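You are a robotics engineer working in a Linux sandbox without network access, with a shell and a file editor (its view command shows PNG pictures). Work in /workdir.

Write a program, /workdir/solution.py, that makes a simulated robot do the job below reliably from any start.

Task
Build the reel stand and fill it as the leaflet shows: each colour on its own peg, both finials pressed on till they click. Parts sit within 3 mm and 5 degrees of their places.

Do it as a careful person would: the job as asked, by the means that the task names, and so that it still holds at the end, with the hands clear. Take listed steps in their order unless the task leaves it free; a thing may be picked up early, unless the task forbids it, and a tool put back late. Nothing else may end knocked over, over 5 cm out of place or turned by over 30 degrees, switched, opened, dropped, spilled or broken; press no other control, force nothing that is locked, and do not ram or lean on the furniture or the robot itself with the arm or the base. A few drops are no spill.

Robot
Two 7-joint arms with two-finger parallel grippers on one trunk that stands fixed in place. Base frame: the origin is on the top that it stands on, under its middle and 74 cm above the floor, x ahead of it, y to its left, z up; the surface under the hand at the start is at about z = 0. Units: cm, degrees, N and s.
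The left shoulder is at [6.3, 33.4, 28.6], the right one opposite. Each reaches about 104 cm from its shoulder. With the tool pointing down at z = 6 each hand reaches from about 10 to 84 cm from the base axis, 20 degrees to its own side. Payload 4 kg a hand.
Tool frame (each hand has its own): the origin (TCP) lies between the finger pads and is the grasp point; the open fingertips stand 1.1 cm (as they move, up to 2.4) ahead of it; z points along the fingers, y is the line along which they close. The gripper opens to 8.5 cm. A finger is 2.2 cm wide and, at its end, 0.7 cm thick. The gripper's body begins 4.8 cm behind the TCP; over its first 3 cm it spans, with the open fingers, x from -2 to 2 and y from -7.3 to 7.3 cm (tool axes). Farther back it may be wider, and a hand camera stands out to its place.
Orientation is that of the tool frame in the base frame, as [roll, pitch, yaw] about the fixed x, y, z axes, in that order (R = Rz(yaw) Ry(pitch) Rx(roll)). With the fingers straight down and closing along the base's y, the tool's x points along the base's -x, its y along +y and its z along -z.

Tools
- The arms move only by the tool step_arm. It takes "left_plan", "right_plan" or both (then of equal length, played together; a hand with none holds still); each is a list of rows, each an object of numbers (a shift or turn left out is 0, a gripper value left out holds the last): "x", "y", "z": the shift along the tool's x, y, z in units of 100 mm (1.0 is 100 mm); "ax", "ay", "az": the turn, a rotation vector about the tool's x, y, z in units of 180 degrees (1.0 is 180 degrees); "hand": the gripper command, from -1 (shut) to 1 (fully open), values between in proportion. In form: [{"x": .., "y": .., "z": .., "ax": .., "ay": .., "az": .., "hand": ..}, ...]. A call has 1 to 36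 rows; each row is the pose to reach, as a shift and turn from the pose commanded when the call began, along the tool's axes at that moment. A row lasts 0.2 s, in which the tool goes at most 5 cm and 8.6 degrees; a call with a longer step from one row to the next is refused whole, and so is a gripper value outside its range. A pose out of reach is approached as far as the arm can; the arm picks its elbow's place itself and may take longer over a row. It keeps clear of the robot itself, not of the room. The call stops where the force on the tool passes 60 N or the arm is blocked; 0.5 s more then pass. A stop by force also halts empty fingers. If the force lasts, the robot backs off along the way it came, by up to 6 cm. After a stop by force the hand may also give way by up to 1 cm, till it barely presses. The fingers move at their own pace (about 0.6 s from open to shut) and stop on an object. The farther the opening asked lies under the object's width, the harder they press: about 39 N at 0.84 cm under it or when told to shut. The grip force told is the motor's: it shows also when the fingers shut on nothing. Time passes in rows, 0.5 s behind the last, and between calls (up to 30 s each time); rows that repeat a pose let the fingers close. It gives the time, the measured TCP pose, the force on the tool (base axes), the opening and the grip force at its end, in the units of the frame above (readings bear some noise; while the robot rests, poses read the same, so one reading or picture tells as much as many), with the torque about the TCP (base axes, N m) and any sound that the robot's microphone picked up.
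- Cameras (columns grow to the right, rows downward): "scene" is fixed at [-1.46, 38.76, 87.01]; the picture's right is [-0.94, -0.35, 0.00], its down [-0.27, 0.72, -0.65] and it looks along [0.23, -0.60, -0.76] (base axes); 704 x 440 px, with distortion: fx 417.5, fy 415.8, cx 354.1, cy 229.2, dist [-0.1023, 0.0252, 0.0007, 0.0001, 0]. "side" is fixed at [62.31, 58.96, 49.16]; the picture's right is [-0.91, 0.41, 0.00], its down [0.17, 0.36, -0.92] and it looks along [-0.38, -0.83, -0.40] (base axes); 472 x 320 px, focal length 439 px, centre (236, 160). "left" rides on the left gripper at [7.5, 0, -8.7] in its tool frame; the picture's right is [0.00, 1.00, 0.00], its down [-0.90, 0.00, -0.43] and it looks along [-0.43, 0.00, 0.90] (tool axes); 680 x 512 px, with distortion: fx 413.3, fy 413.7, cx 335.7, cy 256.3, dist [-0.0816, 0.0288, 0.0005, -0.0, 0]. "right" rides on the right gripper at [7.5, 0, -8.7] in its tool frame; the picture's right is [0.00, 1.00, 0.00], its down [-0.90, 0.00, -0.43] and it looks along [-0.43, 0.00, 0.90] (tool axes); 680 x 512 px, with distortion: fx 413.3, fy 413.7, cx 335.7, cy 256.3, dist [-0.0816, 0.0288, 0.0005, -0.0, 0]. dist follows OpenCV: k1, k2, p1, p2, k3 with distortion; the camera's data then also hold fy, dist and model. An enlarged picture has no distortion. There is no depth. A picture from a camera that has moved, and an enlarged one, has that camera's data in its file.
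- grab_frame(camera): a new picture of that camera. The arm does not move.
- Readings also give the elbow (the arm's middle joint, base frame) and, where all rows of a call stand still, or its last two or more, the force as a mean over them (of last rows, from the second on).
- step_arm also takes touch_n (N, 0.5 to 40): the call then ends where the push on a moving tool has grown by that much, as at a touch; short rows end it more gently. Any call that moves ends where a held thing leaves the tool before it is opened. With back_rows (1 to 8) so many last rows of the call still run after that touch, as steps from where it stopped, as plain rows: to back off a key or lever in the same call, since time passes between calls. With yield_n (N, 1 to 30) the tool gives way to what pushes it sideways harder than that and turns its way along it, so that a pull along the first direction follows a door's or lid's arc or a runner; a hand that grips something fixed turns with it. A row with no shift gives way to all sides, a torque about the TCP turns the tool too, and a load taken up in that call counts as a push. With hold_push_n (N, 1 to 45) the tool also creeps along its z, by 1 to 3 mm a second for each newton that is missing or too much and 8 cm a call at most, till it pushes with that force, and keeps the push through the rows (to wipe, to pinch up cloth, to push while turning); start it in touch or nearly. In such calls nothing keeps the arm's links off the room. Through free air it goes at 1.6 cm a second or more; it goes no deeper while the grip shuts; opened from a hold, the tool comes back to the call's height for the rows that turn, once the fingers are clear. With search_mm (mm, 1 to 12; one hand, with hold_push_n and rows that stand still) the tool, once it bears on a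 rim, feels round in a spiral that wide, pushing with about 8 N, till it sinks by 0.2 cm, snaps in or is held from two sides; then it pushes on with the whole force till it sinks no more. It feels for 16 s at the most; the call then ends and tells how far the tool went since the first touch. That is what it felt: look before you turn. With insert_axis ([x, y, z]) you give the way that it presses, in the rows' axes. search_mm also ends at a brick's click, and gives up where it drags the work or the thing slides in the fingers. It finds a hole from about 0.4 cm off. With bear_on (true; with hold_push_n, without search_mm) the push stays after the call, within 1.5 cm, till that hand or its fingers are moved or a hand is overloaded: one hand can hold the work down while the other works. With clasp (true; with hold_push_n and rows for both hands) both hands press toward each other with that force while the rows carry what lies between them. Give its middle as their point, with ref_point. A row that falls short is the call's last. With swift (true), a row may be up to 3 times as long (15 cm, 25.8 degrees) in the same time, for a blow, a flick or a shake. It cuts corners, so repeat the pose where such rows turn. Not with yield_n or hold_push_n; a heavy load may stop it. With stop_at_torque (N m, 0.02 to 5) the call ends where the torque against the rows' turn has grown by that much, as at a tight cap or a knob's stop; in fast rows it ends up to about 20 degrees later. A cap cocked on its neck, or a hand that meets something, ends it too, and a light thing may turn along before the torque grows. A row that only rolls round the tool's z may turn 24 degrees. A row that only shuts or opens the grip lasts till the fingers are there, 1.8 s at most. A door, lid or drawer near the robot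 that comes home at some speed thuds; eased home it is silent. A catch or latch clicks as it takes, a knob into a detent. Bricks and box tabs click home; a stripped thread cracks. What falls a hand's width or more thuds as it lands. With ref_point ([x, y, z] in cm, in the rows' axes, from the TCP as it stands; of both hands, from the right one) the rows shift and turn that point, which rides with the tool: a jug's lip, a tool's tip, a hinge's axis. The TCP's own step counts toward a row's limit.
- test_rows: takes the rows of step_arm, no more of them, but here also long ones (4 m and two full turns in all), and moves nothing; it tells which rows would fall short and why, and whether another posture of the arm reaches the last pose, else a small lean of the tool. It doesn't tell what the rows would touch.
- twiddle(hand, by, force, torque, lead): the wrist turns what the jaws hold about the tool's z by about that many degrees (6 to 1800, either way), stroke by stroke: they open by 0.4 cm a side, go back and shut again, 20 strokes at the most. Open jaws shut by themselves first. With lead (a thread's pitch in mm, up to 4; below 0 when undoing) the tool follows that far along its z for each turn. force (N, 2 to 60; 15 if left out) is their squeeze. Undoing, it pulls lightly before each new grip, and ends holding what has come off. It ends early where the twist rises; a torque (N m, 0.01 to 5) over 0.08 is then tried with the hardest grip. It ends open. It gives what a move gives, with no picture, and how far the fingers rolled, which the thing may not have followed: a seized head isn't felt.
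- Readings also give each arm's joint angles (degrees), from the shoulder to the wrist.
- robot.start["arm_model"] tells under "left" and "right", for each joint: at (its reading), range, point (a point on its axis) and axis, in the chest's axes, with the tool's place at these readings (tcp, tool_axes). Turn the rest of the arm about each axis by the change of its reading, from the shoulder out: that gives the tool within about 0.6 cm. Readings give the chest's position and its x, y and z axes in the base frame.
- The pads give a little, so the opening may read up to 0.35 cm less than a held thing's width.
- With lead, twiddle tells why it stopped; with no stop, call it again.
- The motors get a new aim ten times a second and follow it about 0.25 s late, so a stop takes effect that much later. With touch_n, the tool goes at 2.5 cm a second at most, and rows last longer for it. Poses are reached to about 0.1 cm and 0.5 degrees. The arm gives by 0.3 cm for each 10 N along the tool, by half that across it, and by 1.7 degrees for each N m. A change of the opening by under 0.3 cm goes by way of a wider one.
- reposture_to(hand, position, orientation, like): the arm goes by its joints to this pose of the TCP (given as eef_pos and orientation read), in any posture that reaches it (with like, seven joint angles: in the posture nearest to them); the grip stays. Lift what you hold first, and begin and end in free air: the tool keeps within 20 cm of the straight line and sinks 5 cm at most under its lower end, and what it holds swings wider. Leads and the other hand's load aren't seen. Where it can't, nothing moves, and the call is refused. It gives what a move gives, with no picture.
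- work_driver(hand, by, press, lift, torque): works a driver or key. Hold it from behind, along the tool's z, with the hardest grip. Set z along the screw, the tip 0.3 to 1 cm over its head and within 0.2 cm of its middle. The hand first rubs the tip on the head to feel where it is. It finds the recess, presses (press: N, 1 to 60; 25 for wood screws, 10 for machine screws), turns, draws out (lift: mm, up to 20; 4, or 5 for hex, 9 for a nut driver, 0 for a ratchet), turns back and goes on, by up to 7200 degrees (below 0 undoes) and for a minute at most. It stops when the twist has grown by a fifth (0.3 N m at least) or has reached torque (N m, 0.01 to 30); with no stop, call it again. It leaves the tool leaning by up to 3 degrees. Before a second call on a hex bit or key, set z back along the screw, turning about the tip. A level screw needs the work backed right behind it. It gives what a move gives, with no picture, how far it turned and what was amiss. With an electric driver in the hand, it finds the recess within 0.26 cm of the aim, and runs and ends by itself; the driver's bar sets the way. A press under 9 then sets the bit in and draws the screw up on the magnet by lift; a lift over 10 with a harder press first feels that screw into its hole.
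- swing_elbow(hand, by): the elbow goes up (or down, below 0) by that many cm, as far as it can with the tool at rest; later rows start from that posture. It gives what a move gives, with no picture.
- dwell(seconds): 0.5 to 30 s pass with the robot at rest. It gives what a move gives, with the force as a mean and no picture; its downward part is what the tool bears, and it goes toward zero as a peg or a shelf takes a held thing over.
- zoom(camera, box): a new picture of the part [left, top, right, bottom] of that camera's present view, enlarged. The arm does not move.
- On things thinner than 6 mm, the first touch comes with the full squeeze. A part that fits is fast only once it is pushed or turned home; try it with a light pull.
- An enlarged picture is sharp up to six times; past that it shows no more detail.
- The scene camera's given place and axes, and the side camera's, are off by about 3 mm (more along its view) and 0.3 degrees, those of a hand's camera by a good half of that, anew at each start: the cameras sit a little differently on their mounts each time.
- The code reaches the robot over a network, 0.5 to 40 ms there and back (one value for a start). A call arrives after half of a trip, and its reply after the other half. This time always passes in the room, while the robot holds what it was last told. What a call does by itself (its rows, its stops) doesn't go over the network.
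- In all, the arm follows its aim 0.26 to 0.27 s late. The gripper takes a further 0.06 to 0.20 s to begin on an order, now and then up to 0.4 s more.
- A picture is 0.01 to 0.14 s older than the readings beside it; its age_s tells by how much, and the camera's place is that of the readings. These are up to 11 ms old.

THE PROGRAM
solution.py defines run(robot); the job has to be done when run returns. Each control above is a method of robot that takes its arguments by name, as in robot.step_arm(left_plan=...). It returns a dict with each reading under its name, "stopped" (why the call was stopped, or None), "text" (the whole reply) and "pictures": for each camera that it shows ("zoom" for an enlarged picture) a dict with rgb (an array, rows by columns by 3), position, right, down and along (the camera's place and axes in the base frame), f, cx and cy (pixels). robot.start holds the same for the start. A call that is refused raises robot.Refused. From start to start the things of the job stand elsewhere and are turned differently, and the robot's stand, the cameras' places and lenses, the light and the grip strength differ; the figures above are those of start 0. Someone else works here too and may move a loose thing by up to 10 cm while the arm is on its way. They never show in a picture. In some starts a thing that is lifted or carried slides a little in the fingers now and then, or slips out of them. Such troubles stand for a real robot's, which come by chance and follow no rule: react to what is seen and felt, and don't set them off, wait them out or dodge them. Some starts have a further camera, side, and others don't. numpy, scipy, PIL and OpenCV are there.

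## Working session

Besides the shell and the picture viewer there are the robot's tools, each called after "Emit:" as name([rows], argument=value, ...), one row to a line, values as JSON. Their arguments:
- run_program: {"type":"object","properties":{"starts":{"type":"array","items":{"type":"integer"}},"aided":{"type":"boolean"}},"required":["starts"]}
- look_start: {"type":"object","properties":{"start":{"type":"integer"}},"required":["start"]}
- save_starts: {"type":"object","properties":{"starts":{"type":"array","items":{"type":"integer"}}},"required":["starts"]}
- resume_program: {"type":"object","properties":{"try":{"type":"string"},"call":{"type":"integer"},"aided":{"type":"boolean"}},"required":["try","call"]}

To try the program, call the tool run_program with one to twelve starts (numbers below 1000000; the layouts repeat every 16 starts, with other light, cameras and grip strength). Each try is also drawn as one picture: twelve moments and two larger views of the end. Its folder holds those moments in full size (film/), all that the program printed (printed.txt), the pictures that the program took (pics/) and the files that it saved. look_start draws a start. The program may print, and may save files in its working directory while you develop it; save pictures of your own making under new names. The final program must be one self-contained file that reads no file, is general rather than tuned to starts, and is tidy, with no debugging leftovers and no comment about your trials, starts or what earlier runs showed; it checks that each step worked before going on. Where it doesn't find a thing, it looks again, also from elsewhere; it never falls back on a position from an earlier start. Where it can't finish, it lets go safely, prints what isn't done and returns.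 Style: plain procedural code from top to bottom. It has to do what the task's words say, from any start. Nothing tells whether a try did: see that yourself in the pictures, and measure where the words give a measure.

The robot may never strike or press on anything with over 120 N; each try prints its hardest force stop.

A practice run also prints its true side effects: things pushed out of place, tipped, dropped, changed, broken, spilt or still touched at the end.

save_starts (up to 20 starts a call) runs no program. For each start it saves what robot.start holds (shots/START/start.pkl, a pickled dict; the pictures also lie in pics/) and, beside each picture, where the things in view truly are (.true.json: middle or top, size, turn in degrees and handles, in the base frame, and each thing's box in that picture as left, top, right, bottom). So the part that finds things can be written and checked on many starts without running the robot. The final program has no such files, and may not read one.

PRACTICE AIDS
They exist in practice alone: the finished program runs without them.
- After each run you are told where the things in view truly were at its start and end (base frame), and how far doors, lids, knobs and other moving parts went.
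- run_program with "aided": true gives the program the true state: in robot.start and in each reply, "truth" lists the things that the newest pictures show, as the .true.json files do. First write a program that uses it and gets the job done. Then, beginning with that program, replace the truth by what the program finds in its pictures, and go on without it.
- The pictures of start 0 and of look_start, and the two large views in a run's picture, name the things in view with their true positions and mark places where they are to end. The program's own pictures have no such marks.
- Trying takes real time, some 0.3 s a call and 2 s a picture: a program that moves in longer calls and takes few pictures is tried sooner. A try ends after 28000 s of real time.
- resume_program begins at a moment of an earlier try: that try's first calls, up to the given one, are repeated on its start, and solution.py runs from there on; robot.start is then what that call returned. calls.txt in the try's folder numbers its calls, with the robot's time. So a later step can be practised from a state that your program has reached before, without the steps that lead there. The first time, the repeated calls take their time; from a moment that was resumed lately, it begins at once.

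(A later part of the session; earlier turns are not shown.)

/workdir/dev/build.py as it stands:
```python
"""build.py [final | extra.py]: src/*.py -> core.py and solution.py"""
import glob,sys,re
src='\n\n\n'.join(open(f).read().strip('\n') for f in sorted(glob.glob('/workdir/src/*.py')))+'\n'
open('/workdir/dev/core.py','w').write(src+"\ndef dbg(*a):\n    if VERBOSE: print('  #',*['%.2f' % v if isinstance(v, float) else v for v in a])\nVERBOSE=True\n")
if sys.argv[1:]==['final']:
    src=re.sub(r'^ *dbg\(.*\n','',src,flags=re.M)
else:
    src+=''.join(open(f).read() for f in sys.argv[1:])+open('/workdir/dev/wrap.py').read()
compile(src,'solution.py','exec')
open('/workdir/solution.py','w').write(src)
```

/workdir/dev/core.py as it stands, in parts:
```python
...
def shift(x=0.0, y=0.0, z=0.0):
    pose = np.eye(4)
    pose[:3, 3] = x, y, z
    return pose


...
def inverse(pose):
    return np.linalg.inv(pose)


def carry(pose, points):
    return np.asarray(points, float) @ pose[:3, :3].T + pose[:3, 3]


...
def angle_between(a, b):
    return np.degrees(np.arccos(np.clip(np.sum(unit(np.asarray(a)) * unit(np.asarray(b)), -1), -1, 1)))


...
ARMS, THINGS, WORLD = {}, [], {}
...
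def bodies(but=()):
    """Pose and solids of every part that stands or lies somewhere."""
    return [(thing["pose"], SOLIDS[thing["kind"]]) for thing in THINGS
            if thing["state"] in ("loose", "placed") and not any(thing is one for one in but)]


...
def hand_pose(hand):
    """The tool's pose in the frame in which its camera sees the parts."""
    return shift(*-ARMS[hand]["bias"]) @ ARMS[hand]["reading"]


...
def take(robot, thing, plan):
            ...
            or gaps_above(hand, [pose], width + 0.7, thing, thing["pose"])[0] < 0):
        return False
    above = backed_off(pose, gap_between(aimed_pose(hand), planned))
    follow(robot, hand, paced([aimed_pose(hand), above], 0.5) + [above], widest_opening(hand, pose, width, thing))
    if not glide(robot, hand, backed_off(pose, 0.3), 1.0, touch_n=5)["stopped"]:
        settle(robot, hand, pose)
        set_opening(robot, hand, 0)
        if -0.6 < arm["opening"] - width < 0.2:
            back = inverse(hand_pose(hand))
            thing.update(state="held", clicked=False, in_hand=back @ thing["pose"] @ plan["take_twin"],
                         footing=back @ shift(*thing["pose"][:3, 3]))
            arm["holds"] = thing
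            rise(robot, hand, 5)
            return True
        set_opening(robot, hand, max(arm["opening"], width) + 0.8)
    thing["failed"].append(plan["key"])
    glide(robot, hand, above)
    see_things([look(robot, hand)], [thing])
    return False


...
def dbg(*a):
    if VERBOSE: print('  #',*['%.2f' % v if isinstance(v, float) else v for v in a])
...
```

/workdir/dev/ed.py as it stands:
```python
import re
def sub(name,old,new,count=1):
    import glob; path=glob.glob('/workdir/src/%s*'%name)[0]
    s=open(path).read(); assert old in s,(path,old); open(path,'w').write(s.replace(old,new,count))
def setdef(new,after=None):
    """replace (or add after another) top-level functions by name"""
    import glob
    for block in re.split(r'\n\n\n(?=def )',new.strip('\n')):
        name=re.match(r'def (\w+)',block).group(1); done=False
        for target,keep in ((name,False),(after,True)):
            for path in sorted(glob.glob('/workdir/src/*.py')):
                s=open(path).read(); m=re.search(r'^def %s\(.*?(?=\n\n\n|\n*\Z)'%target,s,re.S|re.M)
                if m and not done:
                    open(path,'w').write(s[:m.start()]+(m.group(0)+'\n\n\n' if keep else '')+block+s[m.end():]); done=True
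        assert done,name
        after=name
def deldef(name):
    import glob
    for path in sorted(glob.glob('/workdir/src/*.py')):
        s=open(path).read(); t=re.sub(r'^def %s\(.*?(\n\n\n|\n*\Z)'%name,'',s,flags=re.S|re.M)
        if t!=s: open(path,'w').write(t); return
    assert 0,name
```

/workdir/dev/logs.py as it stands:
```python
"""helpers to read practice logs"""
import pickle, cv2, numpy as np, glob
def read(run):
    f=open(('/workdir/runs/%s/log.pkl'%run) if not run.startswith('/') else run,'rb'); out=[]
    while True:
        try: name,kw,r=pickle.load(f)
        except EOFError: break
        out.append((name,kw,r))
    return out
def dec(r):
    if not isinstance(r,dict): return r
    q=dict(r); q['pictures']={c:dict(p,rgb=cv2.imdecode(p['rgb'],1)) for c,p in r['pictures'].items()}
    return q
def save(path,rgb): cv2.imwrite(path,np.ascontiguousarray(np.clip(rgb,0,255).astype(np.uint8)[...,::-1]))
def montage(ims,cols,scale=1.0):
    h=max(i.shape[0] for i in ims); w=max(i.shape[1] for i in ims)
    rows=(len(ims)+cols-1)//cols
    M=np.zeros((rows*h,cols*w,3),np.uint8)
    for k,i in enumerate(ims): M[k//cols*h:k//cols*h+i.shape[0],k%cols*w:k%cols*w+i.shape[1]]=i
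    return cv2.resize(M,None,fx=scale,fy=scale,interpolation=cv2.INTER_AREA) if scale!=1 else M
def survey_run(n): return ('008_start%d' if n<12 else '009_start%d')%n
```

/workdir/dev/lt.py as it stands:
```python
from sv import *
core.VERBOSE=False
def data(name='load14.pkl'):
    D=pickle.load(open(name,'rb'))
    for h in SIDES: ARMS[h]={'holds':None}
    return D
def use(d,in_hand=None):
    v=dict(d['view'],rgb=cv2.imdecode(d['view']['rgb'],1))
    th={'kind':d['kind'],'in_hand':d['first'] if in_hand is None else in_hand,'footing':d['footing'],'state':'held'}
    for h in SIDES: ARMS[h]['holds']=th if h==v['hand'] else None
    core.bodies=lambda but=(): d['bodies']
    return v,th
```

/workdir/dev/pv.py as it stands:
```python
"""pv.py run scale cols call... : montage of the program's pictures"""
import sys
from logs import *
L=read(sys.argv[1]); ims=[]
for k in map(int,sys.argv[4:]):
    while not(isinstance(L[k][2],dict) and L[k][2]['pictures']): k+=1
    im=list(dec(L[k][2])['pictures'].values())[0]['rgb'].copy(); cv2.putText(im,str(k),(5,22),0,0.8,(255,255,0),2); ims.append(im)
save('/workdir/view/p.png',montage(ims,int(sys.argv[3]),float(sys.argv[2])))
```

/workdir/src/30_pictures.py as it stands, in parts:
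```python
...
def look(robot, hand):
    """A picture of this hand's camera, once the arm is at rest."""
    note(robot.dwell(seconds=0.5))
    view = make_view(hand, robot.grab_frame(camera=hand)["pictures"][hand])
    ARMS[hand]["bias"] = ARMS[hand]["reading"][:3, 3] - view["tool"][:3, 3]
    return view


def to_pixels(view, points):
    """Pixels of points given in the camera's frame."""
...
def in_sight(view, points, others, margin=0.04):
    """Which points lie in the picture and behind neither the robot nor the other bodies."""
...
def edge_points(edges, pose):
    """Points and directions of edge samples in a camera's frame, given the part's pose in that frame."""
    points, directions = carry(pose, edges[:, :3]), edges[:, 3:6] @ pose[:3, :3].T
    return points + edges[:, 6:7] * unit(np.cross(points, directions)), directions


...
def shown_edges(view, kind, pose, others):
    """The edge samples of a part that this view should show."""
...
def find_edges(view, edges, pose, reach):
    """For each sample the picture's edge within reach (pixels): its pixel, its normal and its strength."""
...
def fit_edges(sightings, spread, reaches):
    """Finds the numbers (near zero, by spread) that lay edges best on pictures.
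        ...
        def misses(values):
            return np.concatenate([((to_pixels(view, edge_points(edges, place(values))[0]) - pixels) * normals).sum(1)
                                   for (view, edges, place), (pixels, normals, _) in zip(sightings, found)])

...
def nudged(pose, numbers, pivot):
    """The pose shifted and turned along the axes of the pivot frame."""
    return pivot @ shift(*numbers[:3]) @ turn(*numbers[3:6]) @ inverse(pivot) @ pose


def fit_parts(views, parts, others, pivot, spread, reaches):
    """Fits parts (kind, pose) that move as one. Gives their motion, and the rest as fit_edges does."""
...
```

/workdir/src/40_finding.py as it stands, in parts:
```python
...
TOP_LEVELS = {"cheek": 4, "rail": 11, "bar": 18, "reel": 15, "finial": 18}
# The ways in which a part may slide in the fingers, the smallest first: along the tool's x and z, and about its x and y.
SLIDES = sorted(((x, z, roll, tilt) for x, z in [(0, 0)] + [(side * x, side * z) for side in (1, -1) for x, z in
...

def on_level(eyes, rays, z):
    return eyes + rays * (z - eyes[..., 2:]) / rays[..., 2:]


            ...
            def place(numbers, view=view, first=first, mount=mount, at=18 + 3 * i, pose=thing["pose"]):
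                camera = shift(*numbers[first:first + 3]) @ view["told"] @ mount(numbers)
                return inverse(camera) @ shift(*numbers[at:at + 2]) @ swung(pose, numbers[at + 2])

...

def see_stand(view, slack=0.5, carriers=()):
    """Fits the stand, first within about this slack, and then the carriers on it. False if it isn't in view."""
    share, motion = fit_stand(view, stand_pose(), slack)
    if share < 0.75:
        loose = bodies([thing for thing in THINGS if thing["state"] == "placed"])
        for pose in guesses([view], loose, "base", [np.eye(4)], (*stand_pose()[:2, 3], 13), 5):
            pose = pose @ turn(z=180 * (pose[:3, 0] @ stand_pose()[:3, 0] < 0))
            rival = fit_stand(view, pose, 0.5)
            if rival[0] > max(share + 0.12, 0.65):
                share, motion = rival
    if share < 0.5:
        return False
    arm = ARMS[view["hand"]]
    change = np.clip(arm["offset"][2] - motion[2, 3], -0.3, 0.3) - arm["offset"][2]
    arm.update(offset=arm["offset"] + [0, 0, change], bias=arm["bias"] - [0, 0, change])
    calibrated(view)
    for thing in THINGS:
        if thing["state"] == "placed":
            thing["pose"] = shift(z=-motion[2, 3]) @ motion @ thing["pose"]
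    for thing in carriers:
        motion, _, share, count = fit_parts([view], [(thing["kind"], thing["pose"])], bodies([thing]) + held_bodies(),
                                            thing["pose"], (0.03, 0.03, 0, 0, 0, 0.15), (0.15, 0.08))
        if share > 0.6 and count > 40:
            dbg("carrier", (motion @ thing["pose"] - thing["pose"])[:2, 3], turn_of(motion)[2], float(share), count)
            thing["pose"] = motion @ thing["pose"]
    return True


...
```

View /workdir/view/p.png

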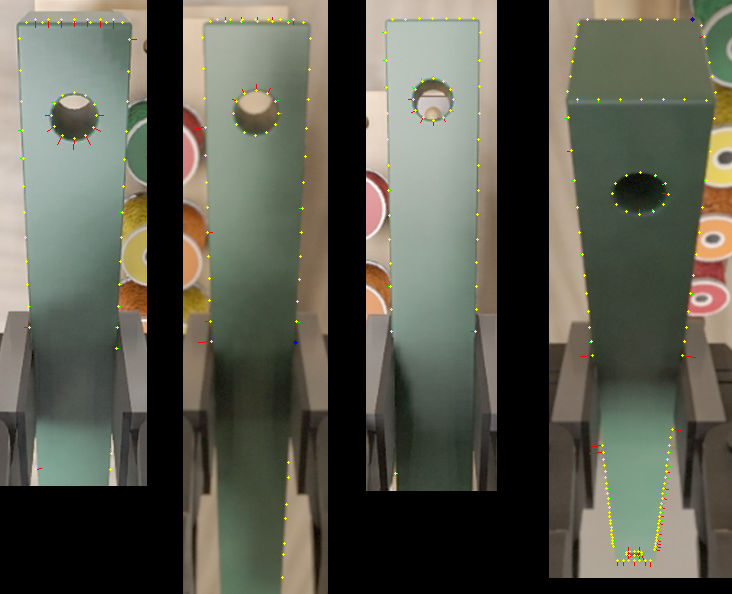

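```bash
cd /workdir/dev && python3 - <<'E'
from ed import *
setdef('''def learn_load(view):
    """Fits the part that has just been gripped, and notes just where its edges show, to tell later if it has slid."""
    thing = ARMS[view["hand"]]["holds"]
    kind, pose = thing["kind"], view["tool"] @ thing["in_hand"]
    pose = fit_parts([view], [(kind, pose)], bodies(), view["camera"], (0.03, 0.03, 0, 0, 0, 0.1), (0.12, 0.08, 0.05))[0] @ pose
    edges, local = shown_edges(view, kind, pose, bodies()), inverse(view["camera"]) @ pose
    if len(edges):
        found, normals, strength = find_edges(view, edges, local, 2.0)
        misses, gains = (((to_pixels(view, edge_points(edges + bulge * np.eye(8)[6], local)[0]) - found) * normals).sum(1)
                         for bulge in (0, 0.1))
        edges[:, 6] -= 0.1 * misses / (gains - misses)
        edges = edges[strength > 0.6]
    thing.update(in_hand=inverse(view["tool"]) @ pose, edges=edges)


def see_load(view):
    """Checks where the held part sits in the fingers, and follows it if it has plainly slid. False if it isn't seen."""
    thing, pads = ARMS[view["hand"]]["holds"], shift(z=1.4)
    kind, mount = thing["kind"], inverse(view["camera"]) @ view["tool"]
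    points = carry(view["camera"], edge_points(thing["edges"], mount @ thing["in_hand"])[0])
    edges = thing["edges"][in_sight(view, points, bodies())]
    if len(edges) < 15:
        return True

    def fit(start, spread, reaches):
        numbers, _, share, _ = fit_edges([(view, edges, lambda slide: mount @ nudged(thing["in_hand"], start + slide, pads))],
                                         spread, reaches)
        size = np.linalg.norm((start + numbers) / SLIDE_UNITS)
        return share - min(size, 0.1) - 0.05 * size, share, start + numbers

    fits = [fit(np.zeros(6), 0.003 * SLIDE_UNITS, (0.03,))]
    for start in SLIDES[(SLIDES[:, 3] == 0) | (kind == "finial")]:
        if max(share for _, share, _ in fits) > 0.8 + 0.05 * (len(fits) > 1):
            break
        fits.append(fit(start, (0.3, 0.05, 0.3, 5, 5, 5) if kind == "finial" else (0.3, 0.02, 0.3, 0.3, 5, 0.3),
                        (0.3, 0.2, 0.1, 0.05, 0.03)))
    _, share, slide = max(fits, key=lambda one: one[0])
    dbg("load", slide, float(fits[0][1]), slide is not fits[0][2], float(share), len(edges), len(fits) - 1)
    if share > 0.45:
        thing["in_hand"] = nudged(thing["in_hand"], slide, pads)
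    return share > 0.45''',after='see_stand')
s=open('../src/40_finding.py').read()
a=s.index('# The ways in which a part may slide in the fingers'); b=s.index('def on_level')
open('../src/40_finding.py','w').write(s[:a]+'''# The ways in which a part may slide in the fingers, along and about the tool's axes, the smallest first.
SLIDE_UNITS = np.array([1, 1, 1, 25, 10, 25])
SLIDES = np.array(sorted({(side * x, 0, side * z, roll, tilt, 0) for x, z in ((0, 0), (0, 0.45), (0.3, 0), (0.3, 0.55), (0.65, 0))
                          for side in (1, -1) for roll in (0, 11, -11) for tilt in (0, 6, -6)},
                         key=lambda slide: np.linalg.norm(slide / SLIDE_UNITS)))


'''+s[b:])
sub('70','''            back = inverse(hand_pose(hand))
            thing.update(state="held", clicked=False, in_hand=back @ thing["pose"] @ plan["take_twin"],
                         footing=back @ shift(*thing["pose"][:3, 3]))
            arm["holds"] = thing
''','''            thing.update(state="held", clicked=False, in_hand=inverse(hand_pose(hand)) @ thing["pose"] @ plan["take_twin"])
            arm["holds"] = thing
            learn_load(look(robot, hand))
''')
E
python3 build.py; cat > t38.py <<'E'
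"""see_load with simulated slides: t38.py kinds reps [data]"""
from lt import *
import sys
D=data(*sys.argv[3:]); rng=np.random.default_rng(0)
REAL={('1',128),('3',195),('3',264),('3',341),('2',948),('1',799)} if len(sys.argv)<4 else set()
KEY={'cheek':[[0,-8.5,0],[0,8.5,0]],'rail':[[-10.5,0,0],[10.5,0,0]],'bar':[[-10.5,0,0],[10.5,0,0]],'reel':[[0,0,0]],'finial':[[0,0,0]]}
LOG=[]; core.dbg=lambda *a: LOG.append(a)
for kind in sys.argv[1].split(','):
    E0=[];E1=[];SH=[];t=time.time()
    for d0,d in zip(D,D[1:]):
        if d['kind']!=kind or d0['n']!=d['group'] or d0['run']!=d['run'] or (d['run'][9:],d['group']) in REAL: continue
        v,th=use(d0); learn_load(v); first,edges=th['in_hand'],th['edges']
        for rep in range(1+int(sys.argv[2])):
            a=rng.uniform(0,6.3); r=rng.uniform(.1,.8); s=np.array([r*np.cos(a),0,r*np.sin(a),rng.uniform(-13,13)*(kind=='finial'),rng.uniform(-7,7)*rng.integers(2),0])*(rep>0)
            v,th=use(d,nudged(ref if rep else first,s,shift(z=1.4))); th['edges']=edges; ok=see_load(v)
            if rep==0: ref=th['in_hand']; e=inverse(first)@ref; SH.append(LOG[-1][2])
            else: e=inverse(ref)@th['in_hand']
            dd=carry(e,KEY[kind])-KEY[kind]; err=(np.linalg.norm(dd[:,:2],axis=1).max(),np.abs(dd[:,2]).max(),angle_between(e[:3,2],[0,0,1]))
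            (E1 if rep else E0).append(err)
            if err[0]>.15 or err[1]>(.35 if rep else .03) or err[2]>3 or not ok: print('  bad',d['run'][9:],d['n'],d['name'],d['key'][1],s if rep else 'still',np.array(err),ok,'%.2f %.2f'%(LOG[-1][2],LOG[-1][4]),LOG[-1][5:])
    print(kind,len(E0),'shares',np.percentile(SH,[0,10,50]),'still',np.percentile(E0,[50,100],axis=0).ravel(),len(E1),'slid',np.percentile(E1,[50,90],axis=0).ravel(),'%.2f s'%((time.time()-t)/(len(E0)+len(E1))))
E
export OMP_NUM_THREADS=1 OPENBLAS_NUM_THREADS=1; (python3 t38.py reel 3 > /tmp/a 2>&1 &  python3 t38.py cheek,rail,bar,finial 8 > /tmp/b 2>&1; wait; cat /tmp/a /tmp/b)
```

```text
  bad 1 391 red reel 10 [ 0.62  0.   -0.26 -0.    5.    0.  ] [0.43 0.07 5.53] True 0.35 0.94 (106, 1)
  bad 1 478 yellow reel 0 [ 0.2   0.   -0.16  0.   -0.    0.  ] [0.2  0.16 0.02] True 0.87 0.87 (139, 0)
  bad 1 478 yellow reel 0 [ 0.07  0.   -0.26  0.   -6.18  0.  ] [0.26 0.27 6.18] True 0.82 0.82 (133, 0)
  bad 1 542 teal reel 8 [-0.47  0.    0.    0.   -0.    0.  ] [0.47 0.09 0.85] True 0.58 0.93 (124, 5)
  bad 1 610 purple reel 1 [ 0.63  0.    0.28 -0.   -0.    0.  ] [0.1  0.53 4.02] True 0.33 0.86 (117, 2)
  bad 1 610 purple reel 1 [ 0.48  0.   -0.1  -0.   -0.    0.  ] [0.1  0.52 4.  ] True 0.42 0.88 (117, 1)
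  bad 1 643 pink reel 0 [-0.63  0.   -0.23  0.   -2.96  0.  ] [0.52 0.18 4.46] True 0.40 0.95 (118, 3)
  bad 1 643 pink reel 0 [-0.58  0.    0.35  0.    6.43  0.  ] [0.17 0.09 1.32] True 0.48 0.96 (127, 1)
  bad 1 643 pink reel 0 [-0.49  0.   -0.17  0.   -0.    0.  ] [0.18 0.09 1.38] True 0.44 0.96 (123, 3)
  bad 1 704 grey reel 5 [-0.37  0.   -0.67  0.    3.48  0.  ] [0.06 0.05 5.2 ] True 0.60 0.87 (113, 8)
  bad 1 739 brown reel 1 [-0.21  0.   -0.11  0.    0.    0.  ] [0.15 0.07 1.59] True 0.46 0.94 (116, 1)
  bad 2 456 yellow reel 8 [-0.29  0.    0.59 -0.   -1.93  0.  ] [0.5  0.1  0.85] True 0.34 0.94 (101, 1)
  bad 2 456 yellow reel 8 [-0.17  0.   -0.05 -0.   -0.    0.  ] [0.49 0.1  0.84] True 0.65 0.95 (99, 1)
  bad 2 496 green reel 0 [ 0.69  0.   -0.07 -0.    6.72  0.  ] [0.18 0.09 1.37] True 0.23 0.86 (123, 2)
  bad 2 641 pink reel 5 [-0.33  0.   -0.17  0.    0.    0.  ] [0.37 0.13 1.33] True 0.47 0.96 (112, 3)
  bad 2 641 pink reel 5 [-0.15  0.   -0.72 -0.   -0.    0.  ] [0.37 0.13 1.33] True 0.29 0.96 (111, 5)
  bad 3 461 yellow reel 0 [-0.69  0.   -0.3  -0.   -4.69  0.  ] [0.76 0.3  6.26] True 0.32 0.88 (130, 5)
  bad 3 461 yellow reel 0 [ 0.13  0.   -0.51 -0.   -5.35  0.  ] [0.33 0.15 2.67] True 0.69 0.98 (130, 1)
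  bad 3 492 green reel 1 [-0.25  0.    0.18 -0.   -1.95  0.  ] [0.31 0.23 1.94] True 0.87 0.87 (118, 0)
  bad 3 492 green reel 1 [-0.34  0.   -0.06  0.    2.46  0.  ] [0.19 0.08 1.95] True 0.35 0.95 (117, 1)
  bad 3 763 brown reel 1 [-0.01  0.    0.1   0.    2.47  0.  ] [0.16 0.1  2.47] True 0.82 0.82 (113, 0)
  bad 7 339 orange reel 5 [ 0.32  0.    0.62  0.   -5.94  0.  ] [0.3  0.1  1.09] True 0.40 0.99 (116, 9)
  bad 7 339 orange reel 5 [ 0.09  0.   -0.42 -0.   -0.    0.  ] [0.28 0.1  1.04] True 0.43 0.98 (119, 1)
  bad 7 379 yellow reel 1 [-0.74  0.    0.19 -0.   -6.07  0.  ] [0.6  0.18 6.53] True 0.32 0.90 (109, 3)
  bad 7 413 green reel 5 [-0.21  0.   -0.01 -0.   -0.65  0.  ] [0.34 0.12 1.22] True 0.49 0.96 (117, 1)
  bad 7 487 blue reel 1 [ 0.06  0.   -0.7  -0.    0.    0.  ] [0.2  0.09 2.02] True 0.34 0.93 (119, 1)
  bad 7 487 blue reel 1 [-0.52  0.    0.4  -0.    0.    0.  ] [0.2  0.1  2.03] True 0.44 0.92 (119, 1)
  bad 7 595 white reel 0 [-0.28  0.    0.13  0.   -0.    0.  ] [0.2  0.09 1.75] True 0.49 0.95 (80, 1)
  bad 7 668 brown reel 0 [-0.2   0.    0.33  0.   -0.    0.  ] [0.2  0.33 0.02] True 0.81 0.81 (128, 0)
reel 47 shares [0.87 0.96 0.98] still [0.   0.   0.01 0.   0.   0.03] 141 slid [0.   0.   0.03 0.26 0.1  1.75] 0.04 s
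  bad 1 166 right cheek 1 [-0.12  0.    0.38 -0.   -0.    0.  ] [0.12 0.38 0.01] True 0.82 0.82 (101, 0)
  bad 1 166 right cheek 1 [ 0.58  0.   -0.06  0.    2.64  0.  ] [0.12 0.48 2.55] True 0.66 0.85 (94, 1)
  bad 2 121 left cheek 0 [ 0.2   0.   -0.16  0.   -0.    0.  ] [0.2  0.16 0.02] True 0.85 0.85 (93, 0)
  bad 2 153 right cheek 0 [-0.17  0.   -0.73 -0.    3.21  0.  ] [0.25 1.12 3.86] True 0.43 0.89 (89, 1)
  bad 2 153 right cheek 0 [-0.05  0.    0.47 -0.    6.03  0.  ] [0.33 1.39 6.03] True 0.86 0.86 (87, 0)
  bad 2 153 right cheek 0 [ 0.63  0.    0.28 -0.   -0.    0.  ] [0.09 0.36 0.29] True 0.53 0.86 (89, 7)
  bad 3 162 right cheek 18 [-0.37  0.   -0.67  0.    3.48  0.  ] [0.33 0.01 1.9 ] True 0.40 0.85 (272, 5)
cheek 7 shares [0.95 0.97 1.  ] still [0.   0.   0.01 0.01 0.   0.03] 56 slid [0.02 0.02 0.09 0.12 0.25 1.18] 0.03 s
  bad 1 203 bottom rail 2 [-0.36  0.    0.17  0.   -0.    0.  ] [0.39 0.09 0.01] True 0.88 0.88 (170, 0)
  bad 1 203 bottom rail 2 [0.58 0.   0.15 0.   4.56 0.  ] [0.24 0.05 0.18] True 0.54 0.87 (168, 1)
  bad 1 203 bottom rail 2 [-0.65  0.   -0.14  0.   -2.09  0.  ] [0.17 0.01 0.03] True 0.69 0.88 (158, 3)
  bad 1 203 bottom rail 2 [-0.49  0.    0.39 -0.    0.    0.  ] [0.56 0.28 0.01] True 0.81 0.81 (170, 0)
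  bad 1 203 bottom rail 2 [ 0.42  0.    0.44 -0.   -4.33  0.  ] [0.25 0.04 0.16] True 0.59 0.87 (170, 2)
  bad 1 323 middle rail 0 [0.21 0.   0.03 0.   0.   0.  ] [0.21 0.03 0.02] True 0.85 0.85 (153, 0)
  bad 1 323 middle rail 0 [-0.15  0.   -0.72 -0.   -0.    0.  ] [0.13 0.54 2.32] True 0.63 0.86 (144, 3)
  bad 1 323 middle rail 0 [ 0.23  0.   -0.46 -0.   -0.    0.  ] [0.23 0.46 0.  ] True 0.81 0.81 (149, 0)
  bad 1 358 top rail 2 [ 0.32  0.    0.26 -0.   -3.75  0.  ] [0.31 0.01 0.02] True 0.73 0.89 (177, 1)
  bad 1 358 top rail 2 [-0.37  0.   -0.48 -0.   -2.06  0.  ] [0.32 1.04 2.06] True 0.76 0.76 (160, 1)
  bad 1 358 top rail 2 [-0.4   0.   -0.05 -0.   -0.    0.  ] [0.38 0.13 0.02] True 0.87 0.87 (172, 0)
  bad 1 358 top rail 2 [ 0.36  0.    0.59  0.   -1.52  0.  ] [0.31 0.01 0.02] True 0.54 0.88 (190, 1)
  bad 1 358 top rail 2 [-0.66  0.    0.14  0.    4.72  0.  ] [0.23 0.17 0.71] True 0.56 0.86 (189, 1)
  bad 1 358 top rail 2 [-0.26  0.   -0.69  0.   -4.49  0.  ] [0.3  0.2  0.77] True 0.71 0.88 (154, 1)
  bad 1 358 top rail 2 [ 0.    0.   -0.16 -0.   -1.45  0.  ] [0.01 0.5  1.44] True 0.97 0.97 (172, 0)
  bad 1 358 top rail 2 [ 0.15  0.   -0.06 -0.   -0.    0.  ] [0.16 0.03 0.02] True 0.92 0.92 (191, 0)
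  bad 2 264 bottom rail 2 [ 0.58  0.   -0.15  0.    1.04  0.  ] [0.63 0.23 1.03] True 0.85 0.85 (167, 0)
  bad 2 264 bottom rail 2 [ 0.68  0.   -0.06  0.    0.    0.  ] [0.68 0.08 0.01] True 0.80 0.80 (167, 1)
  bad 2 264 bottom rail 2 [0.24 0.   0.44 0.   0.   0.  ] [0.31 0.02 0.19] True 0.68 0.92 (171, 1)
  bad 2 264 bottom rail 2 [ 0.41  0.    0.34 -0.    1.6   0.  ] [0.31 0.03 0.21] True 0.59 0.92 (170, 1)
  bad 2 264 bottom rail 2 [-0.17  0.   -0.48  0.    0.28  0.  ] [0.18 0.02 0.02] True 0.65 0.88 (160, 1)
  bad 2 264 bottom rail 2 [0.26 0.   0.74 0.   0.   0.  ] [0.31 0.02 0.19] True 0.50 0.91 (171, 1)
  bad 7 208 bottom rail 0 [-0.01  0.    0.1   0.    2.47  0.  ] [0.05 0.68 2.47] True 0.81 0.81 (133, 0)
  bad 7 242 middle rail 5 [ 0.38  0.   -0.36  0.   -0.    0.  ] [0.49 0.18 0.04] True 0.81 0.81 (184, 0)
  bad 7 273 top rail 5 [-0.2   0.    0.18 -0.   -0.    0.  ] [0.26 0.09 0.05] True 0.89 0.89 (193, 0)
  bad 7 273 top rail 5 [ 0.56  0.    0.1  -0.    1.07  0.  ] [0.22 0.04 0.13] True 0.28 0.86 (191, 1)
rail 10 shares [0.93 0.93 0.97] still [0.   0.   0.01 0.   0.   0.03] 80 slid [0.   0.01 0.03 0.31 0.2  0.2 ] 0.03 s
  bad 2 884 top bar 0 [ 0.4   0.   -0.04  0.   -0.    0.  ] [0.26 1.56 4.59] True 0.54 1.00 (56, 1)
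  bad 2 884 top bar 0 [-0.07  0.   -0.37 -0.   -4.22  0.  ] [0.2  1.48 4.22] True 0.85 0.85 (51, 0)
  bad 2 884 top bar 0 [ 0.38  0.    0.38 -0.   -1.61  0.  ] [0.28 1.57 4.57] True 0.51 1.00 (59, 1)
  bad 3 843 top bar 1 [0.04 0.   0.12 0.   4.44 0.  ] [0.24 1.27 4.44] True 0.85 0.85 (46, 0)
  bad 3 843 top bar 1 [ 0.49  0.    0.49 -0.   -0.    0.  ] [0.11 0.89 1.94] True 0.59 1.00 (46, 2)
  bad 3 843 top bar 1 [ 0.45  0.    0.66  0.   -0.    0.  ] [0.16 1.15 2.92] True 0.59 1.00 (46, 2)
  bad 3 843 top bar 1 [ 0.07  0.   -0.15  0.    3.85  0.  ] [0.18 0.85 3.84] True 0.80 0.80 (46, 0)
bar 3 shares [0.97 0.97 1.  ] still [0.   0.   0.   0.01 0.   0.  ] 24 slid [0.01 0.02 0.05 0.23 1.42 4.38] 0.03 s
  bad 1 932 right finial 0 [ 0.23  0.   -0.65  6.87 -0.    0.  ] [0.48 0.84 1.51] True 0.55 0.89 (55, 1)
  bad 1 932 right finial 0 [-0.36  0.   -0.08  5.54  2.93  0.  ] [0.55 0.95 1.12] True 0.38 0.90 (54, 1)
  bad 1 932 right finial 0 [-0.28  0.   -0.63  2.01  0.22  0.  ] [0.57 1.04 2.15] True 0.45 0.93 (57, 3)
  bad 2 914 left finial 0 [0.18 0.   0.39 2.15 3.78 0.  ] [0.1  0.1  5.27] True 0.32 0.93 (59, 2)
  bad 2 914 left finial 0 [-0.2   0.    0.75  3.76  5.73  0.  ] [0.1  0.12 5.41] True 0.31 0.90 (60, 1)
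  bad 3 926 left finial 1 [0.16 0.   0.26 4.69 0.   0.  ] [ 0.26  0.92 10.5 ] True 0.42 0.85 (58, 1)
  bad 3 926 left finial 1 [-0.31  0.    0.39  0.09  0.    0.  ] [0.22 0.44 0.09] True 0.85 0.85 (55, 0)
  bad 3 962 right finial 6 [ 0.54  0.   -0.22 -3.45  5.75  0.  ] [0.14 0.02 4.57] True 0.50 1.00 (40, 2)
  bad 3 962 right finial 6 [  0.34   0.    -0.61 -10.22  -0.     0.  ] [0.05 0.01 3.1 ] True 0.58 1.00 (37, 1)
  bad 3 962 right finial 6 [-0.21  0.   -0.27  1.55 -0.    0.  ] [0.06 0.01 3.81] True 0.39 1.00 (40, 1)
  bad 3 962 right finial 6 [ 0.1   0.   -0.12 -3.03 -4.69  0.  ] [0.09 0.04 5.3 ] True 0.87 0.87 (38, 0)
  bad 3 962 right finial 6 [-0.55  0.   -0.42 -5.43 -0.    0.  ] [0.08 0.08 3.65] True 0.22 0.92 (33, 7)
  bad 3 962 right finial 6 [  0.27   0.     0.09 -11.28  -0.     0.  ] [0.12 0.02 3.6 ] True 0.33 1.00 (36, 1)
finial 7 shares [0.94 0.96 1.  ] still [0.   0.   0.   0.   0.   0.01] 56 slid [0.01 0.02 0.27 0.13 0.11 3.73] 0.03 s
```

```bash
cd /workdir/dev && python3 - <<'E'
from ed import *
setdef('''def learn_load(view):
    """Fits the part that has just been gripped, and notes just where its edges show, to tell later if it has slid."""
    thing = ARMS[view["hand"]]["holds"]
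    kind, pose = thing["kind"], view["tool"] @ thing["in_hand"]
    pose = fit_parts([view], [(kind, pose)], bodies(), view["camera"], (0.03, 0.03, 0, 0, 0, 0.1), (0.12, 0.08, 0.05))[0] @ pose
    edges, local = shown_edges(view, kind, pose, bodies()), inverse(view["camera"]) @ pose
    if len(edges):
        pixels, normals, strength = find_edges(view, edges, local, 2.0)
        miss, wider = (misses_of(view, edges + bulge * np.eye(8)[6], local, pixels, normals) for bulge in (0, 0.1))
        edges[:, 6] -= 0.1 * miss / (wider - miss)
        edges = edges[strength > 0.6]
    thing.update(in_hand=inverse(view["tool"]) @ pose, edges=edges)


def see_load(view):
    """Checks where the held part sits in the fingers, and follows it if it has slid. False if it isn't seen."""
    thing, pads = ARMS[view["hand"]]["holds"], shift(z=1.4)
    in_hand, mount, rolls = thing["in_hand"], inverse(view["camera"]) @ view["tool"], thing["kind"] == "finial"
    points = carry(view["camera"], edge_points(thing["edges"], mount @ in_hand)[0])
    edges, fits = thing["edges"][in_sight(view, points, bodies())], []
    if len(edges) < 15:
        return True
    for start in np.vstack([np.zeros(6), SLIDES[(SLIDES[:, 3] == 0) | rolls]]):
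        spread = (0.001,) * 6 if not fits else (0.3, 0.05, 0.3, 5, 5, 5) if rolls else (0.3, 0.02, 0.3, 0.3, 5, 0.3)
        slide = start + fit_edges([(view, edges, lambda numbers, start=start: mount @ nudged(in_hand, start + numbers, pads))],
                                  spread, (0.3, 0.2, 0.1, 0.05, 0.03))[0]
        local = mount @ nudged(in_hand, slide, pads)
        pixels, normals, strength = find_edges(view, edges, local, 2.0)
        match = np.mean((strength > 0.4) / (1 + (misses_of(view, edges, local, pixels, normals) / 0.6) ** 2))
        fits.append((match - 0.03 * (len(fits) > 0) - 0.02 * np.linalg.norm(slide / SLIDE_UNITS), match, slide))
    _, match, slide = max(fits, key=lambda fit: fit[0])
    dbg("load", slide, float(fits[0][1]), slide is not fits[0][2], float(match), len(edges), 0)
    if match > 0.35:
        thing["in_hand"] = nudged(in_hand, slide, pads)
    return match > 0.35''')
setdef('''def misses_of(view, edges, pose, pixels, normals):
    """How far the samples lie from these pixels, along these normals."""
    return ((to_pixels(view, edge_points(edges, pose)[0]) - pixels) * normals).sum(1)''',after='find_edges')
sub('30','''np.concatenate([((to_pixels(view, edge_points(edges, place(values))[0]) - pixels) * normals).sum(1)
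''','''np.concatenate([misses_of(view, edges, place(values), pixels, normals)
''')
s=open('../src/40_finding.py').read()
a=s.index('# The ways in which a part may slide in the fingers'); b=s.index('def on_level')
open('../src/40_finding.py','w').write(s[:a]+'''# The ways in which a part may slide in the fingers, along and about the tool's axes.
SLIDE_UNITS = np.array([1, 1, 1, 25, 10, 25])
SLIDES = np.array([(x, 0, z, roll, tilt, 0) for x in (0, 0.3, -0.3, 0.6, -0.6) for z in (0, 0.5, -0.5)
                   for roll in (0, 11, -11) for tilt in (0, 5, -5)])


'''+s[b:])
E
python3 build.py; export OMP_NUM_THREADS=1 OPENBLAS_NUM_THREADS=1; (python3 t38.py reel 3 > /tmp/a 2>&1 &  python3 t38.py cheek,rail,bar,finial 8 > /tmp/b 2>&1; wait; cat /tmp/a /tmp/b)
```

```text
  bad 2 786 brown reel 3 still [0.06 0.03 0.71] True 0.74 0.79 (98, 0)
  bad 7 339 orange reel 5 [ 0.32  0.    0.62  0.   -5.94  0.  ] [0.31 0.11 1.07] True 0.19 0.74 (116, 0)
reel 47 shares [0.74 0.86 0.92] still [0.   0.   0.   0.06 0.03 0.71] 141 slid [0.   0.   0.04 0.01 0.01 0.09] 0.47 s
cheek 7 shares [0.83 0.84 0.86] still [0. 0. 0. 0. 0. 0.] 56 slid [0.01 0.01 0.09 0.03 0.03 0.15] 0.48 s
rail 10 shares [0.83 0.83 0.86] still [0. 0. 0. 0. 0. 0.] 80 slid [0.   0.   0.04 0.01 0.01 0.07] 0.57 s
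bar 3 shares [0.84 0.84 0.84] still [0. 0. 0. 0. 0. 0.] 24 slid [0.01 0.01 0.02 0.02 0.15 0.41] 0.40 s
  bad 3 962 right finial 6 [-0.02  0.    0.15  4.76  4.19  0.  ] [0.06 0.02 4.01] True 0.22 0.75 (40, 0)
  bad 3 962 right finial 6 [ 0.1   0.   -0.12 -3.03 -4.69  0.  ] [0.06 0.01 3.85] True 0.49 0.77 (38, 0)
finial 7 shares [0.72 0.74 0.86] still [0.   0.   0.   0.02 0.02 0.56] 56 slid [0.01 0.01 0.2  0.04 0.04 1.67] 0.98 s
```

```bash
cd /workdir/dev && python3 tr.py 014_start2 975 1060 | cut -c1-170 | grep -v "travel\|stand\|carrier" | head -70; python3 pv.py 014_start2 0.6 3 980 986 992 996 1020 1045
```

```text
976 # moved [0.86 0.71] 0.84 0.80
976 # load [-0.01 0. -0.] [-0. -0. -0.] False 0.84 43 0
976 # left -0.40 -0.40 False
977 t1397 set_opening r p[39.44 -1.38 20.12] F[-0.6 0.4 0.5] w3.76 g0 
978 t1399 glide r p[39.55 -1.33 28.23] F[-0.5 0.5 -0.1] w3.76 g0 
980 # seated right finial [0.11 0.14 -0.1] [0. 0. -0.] -0.10 [0.1 0. 0.] 0.41 63
982 t1403 <genexpr>/settle r p[42.19 -8.57 30.44] F[-0.5 0.0 -0.4] w3.76 g0 
983 t1405 <genexpr>/settle r p[43.61 -17.17 33.01] F[-0.5 0.6 0.1] w3.76 g0 
984 t1408 <genexpr>/settle r p[43.4 -24.01 35.14] F[0.1 0.7 0.1] w3.76 g0 
985 t1410 <genexpr>/settle r p[41.58 -31.52 37.78] F[0.0 1.1 0.7] w3.76 g0 
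986 t1412 <genexpr>/settle r p[38.39 -38.08 40.42] F[0.6 -1.1 -0.1] w3.76 g0 
987 t1415 <genexpr>/settle r p[34.95 -42.46 42.55] F[-0.7 0.9 0.3] w3.76 g0 
988 t1416 <genexpr>/settle r p[34.1 -43.25 43.0] F[0.5 0.1 -0.4] w3.76 g0 
990 t1419 <genexpr>/settle l p[21.05 62.03 42.28] F[0.3 -0.4 0.7] w8.48 g0 
991 t1420 <genexpr>/settle l p[29.04 59.12 41.72] F[0.0 0.0 -0.8] w8.48 g0 
992 t1422 <genexpr>/settle l p[38.1 52.35 41.01] F[-0.2 -0.4 0.0] w8.48 g0 
993 t1423 <genexpr>/settle l p[43.9 44.56 40.52] F[0.0 -0.4 0.9] w8.48 g0 
994 t1425 <genexpr>/settle l p[47.67 35.16 39.9] F[0.9 0.3 0.1] w8.48 g0 
995 t1426 <genexpr>/settle l p[48.96 27.27 39.65] F[-0.6 -0.7 0.1] w8.51 g0 
996 t1428 <genexpr>/settle l p[48.24 16.3 39.05] F[-0.4 -0.5 -0.4] w8.47 g0 
997 t1429 <genexpr>/settle l p[45.86 7.98 38.69] F[-0.3 -0.7 0.4] w8.47 g0 
998 t1430 <genexpr>/settle l p[40.14 -2.46 38.1] F[0.1 0.1 -0.1] w8.47 g0 
999 t1431 <genexpr>/settle l p[38.28 -4.89 38.02] F[-0.4 1.4 0.1] w8.54 g0 
1003 t1435 <genexpr>/settle l p[43.38 2.71 38.35] F[0.2 0.2 -0.7] w8.49 g0 
1004 t1436 <genexpr>/settle l p[46.88 10.83 38.78] F[-0.7 -0.2 -0.7] w8.49 g0 
1005 t1438 <genexpr>/settle l p[48.92 21.94 39.35] F[0.9 0.3 -0.1] w8.49 g0 
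1006 t1439 <genexpr>/settle l p[48.64 30.04 39.67] F[0.4 0.3 -0.7] w8.49 g0 
1007 t1440 <genexpr>/settle l p[46.01 40.12 40.23] F[0.8 0.9 0.2] w8.49 g0 
1008 t1442 <genexpr>/settle l p[41.09 48.75 40.78] F[-0.1 -0.2 0.0] w8.49 g0 
1009 t1444 <genexpr>/settle l p[32.74 56.86 41.49] F[0.1 -0.1 0.5] w8.49 g0 
1010 t1445 <genexpr>/settle l p[25.01 60.84 41.98] F[0.1 0.0 0.0] w8.49 g0 
1011 t1447 <genexpr>/settle l p[14.95 62.77 42.66] F[0.0 -0.3 -0.1] w8.49 g0 
1012 t1448 <genexpr>/settle l p[11.11 62.55 42.95] F[-0.6 0.4 1.0] w8.49 g0 
1014 t1452 <genexpr>/settle r p[38.93 -38.87 41.93] F[0.8 0.0 0.1] w8.47 g0 
1015 t1454 <genexpr>/settle r p[42.85 -33.18 40.92] F[0.5 0.1 -0.8] w8.47 g0 
1016 t1456 <genexpr>/settle r p[46.19 -24.8 39.73] F[0.3 0.5 0.2] w8.47 g0 
1017 t1459 <genexpr>/settle r p[47.36 -16.84 38.73] F[0.0 -0.9 -0.5] w8.47 g0 
1018 t1460 <genexpr>/settle r p[47.27 -10.02 38.02] F[-0.6 -0.1 0.4] w8.47 g0 
1022 t1465 <genexpr>/settle r p[47.27 -18.57 38.99] F[0.2 -0.2 -0.9] w8.47 g0 
1023 t1467 <genexpr>/settle r p[45.71 -26.36 40.0] F[-0.3 0.7 -0.5] w8.47 g0 
1024 t1469 <genexpr>/settle r p[42.09 -34.47 41.13] F[-0.2 0.1 -0.1] w8.47 g0 
1025 t1472 <genexpr>/settle r p[37.96 -39.82 42.17] F[0.3 0.4 -0.6] w8.47 g0 
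1026 t1474 <genexpr>/settle r p[34.09 -43.24 43.0] F[-0.1 -0.8 -0.5] w8.47 g0 
1028 t1476 <genexpr>/settle l p[19.15 62.65 42.47] F[-0.4 -0.5 0.7] w8.49 g0 
1029 t1477 <genexpr>/settle l p[29.42 59.58 41.79] F[0.0 -1.1 -0.6] w8.49 g0 
1030 t1478 <genexpr>/settle l p[37.15 54.41 41.31] F[0.4 -0.4 -0.2] w8.49 g0 
1031 t1480 <genexpr>/settle l p[43.63 47.12 40.86] F[0.4 0.7 0.7] w8.49 g0 
1032 t1482 <genexpr>/settle l p[48.33 37.84 40.32] F[0.2 0.3 -0.5] w8.49 g0 
1033 t1483 <genexpr>/settle l p[50.59 27.15 39.83] F[0.7 0.3 -0.4] w8.49 g0 
1034 t1484 <genexpr>/settle l p[50.51 18.54 39.46] F[0.5 -1.1 -0.1] w8.49 g0 
1035 t1486 <genexpr>/settle l p[47.8 6.92 38.91] F[0.1 0.3 0.2] w8.49 g0 
1036 t1487 <genexpr>/settle l p[43.65 -1.42 38.57] F[-0.2 0.7 -0.6] w8.49 g0 
1037 t1488 <genexpr>/settle l p[37.82 -9.17 38.25] F[0.1 -0.8 0.3] w8.49 g0 
1038 t1489 <genexpr>/settle l p[33.06 -13.81 37.91] F[-0.4 0.4 0.4] w8.49 g0 
1040 # doubtful leaflet [53.77 5.43 0.] 0.69 271
1040 # found leaflet [53.9 6.04 0.] [0. 0. 1.] 0.63
1040 # found finial [39.92 -1.7 16.67] [-0.01 -0.03 1.] 0.82
1040 # STEP shift finial left ('left' 0) [39.92 -1.7 16.67] [-0.01 -0.03 1.] [48.92 -1.7 0.] [0. 0. 1.]
1042 t1509 <genexpr>/settle l p[37.44 -7.14 32.84] F[-0.6 0.2 0.5] w4.61 g0 
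1043 t1511 <genexpr>/settle l p[40.02 -1.58 28.77] F[0.6 0.0 -0.1] w4.61 g0 
1046 t1513 take l p[39.91 -1.63 28.68] F[0.1 0.3 0.5] w4.61 g0 
1047 t1517 glide l p[39.95 -1.57 19.99] F[-0.1 0.3 0.3] w4.61 g0 
1048 t1518 take/settle l p[39.86 -1.67 19.62] F[0.0 -0.4 -0.5] w4.61 g0 
1049 t1519 set_opening l p[39.86 -1.62 19.75] F[0.2 -0.1 1.5] w2.17 g41 
1050 t1521 glide l p[39.87 -1.67 24.74] F[0.8 1.1 0.0] w2.17 g42 
1052 t1523 <genexpr>/settle l p[45.0 -5.02 21.38] F[0.4 -0.3 -0.1] w2.17 g41 
1053 t1525 <genexpr>/settle l p[51.01 -6.12 13.02] F[-0.9 -0.5 -0.5] w2.17 g40 
1054 t1527 <genexpr>/settle l p[48.87 -1.71 8.09] F[-1.1 1.2 -1.2] w0.01 g31 ['stopped (left hand): the held thing left the tool']
1055 t1528 set_opening l p[48.87 -1.72 8.09] F[0.0 -0.5 0.1] w2.00 g0 
1056 t1531 glide l p[48.9 -1.7 20.04] F[0.2 0.6 0.6] w2.00 g0 
```

View /workdir/view/p.png

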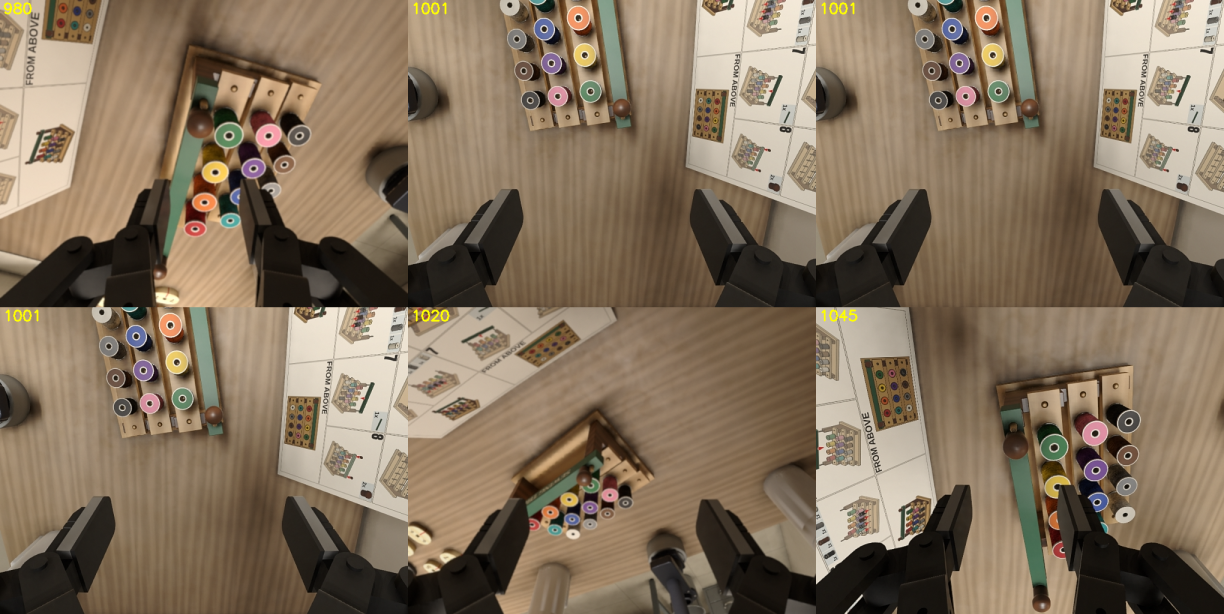

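```bash
cd /workdir/dev && python3 tr.py 014_start2 1056 1300 -c | cut -c1-170 | tail -12; grep grab_frame ../runs/014_start2/trace.txt | tail -6 | cut -d' ' -f1 | xargs python3 pv.py 014_start2 0.6 3
```

```text
1103 # stand [-0.02 -0.04 0.08] -0.04 [0.01 0.01 0.03 0.04] 0.83 414
1148 # stand [-0.06 -0.04 -0.13] 0.13 [0.01 0. 0.01 0.02] 0.78 867
1148 # found finial [28.08 62.49 0.] [0. 0. 1.] 0.60
```

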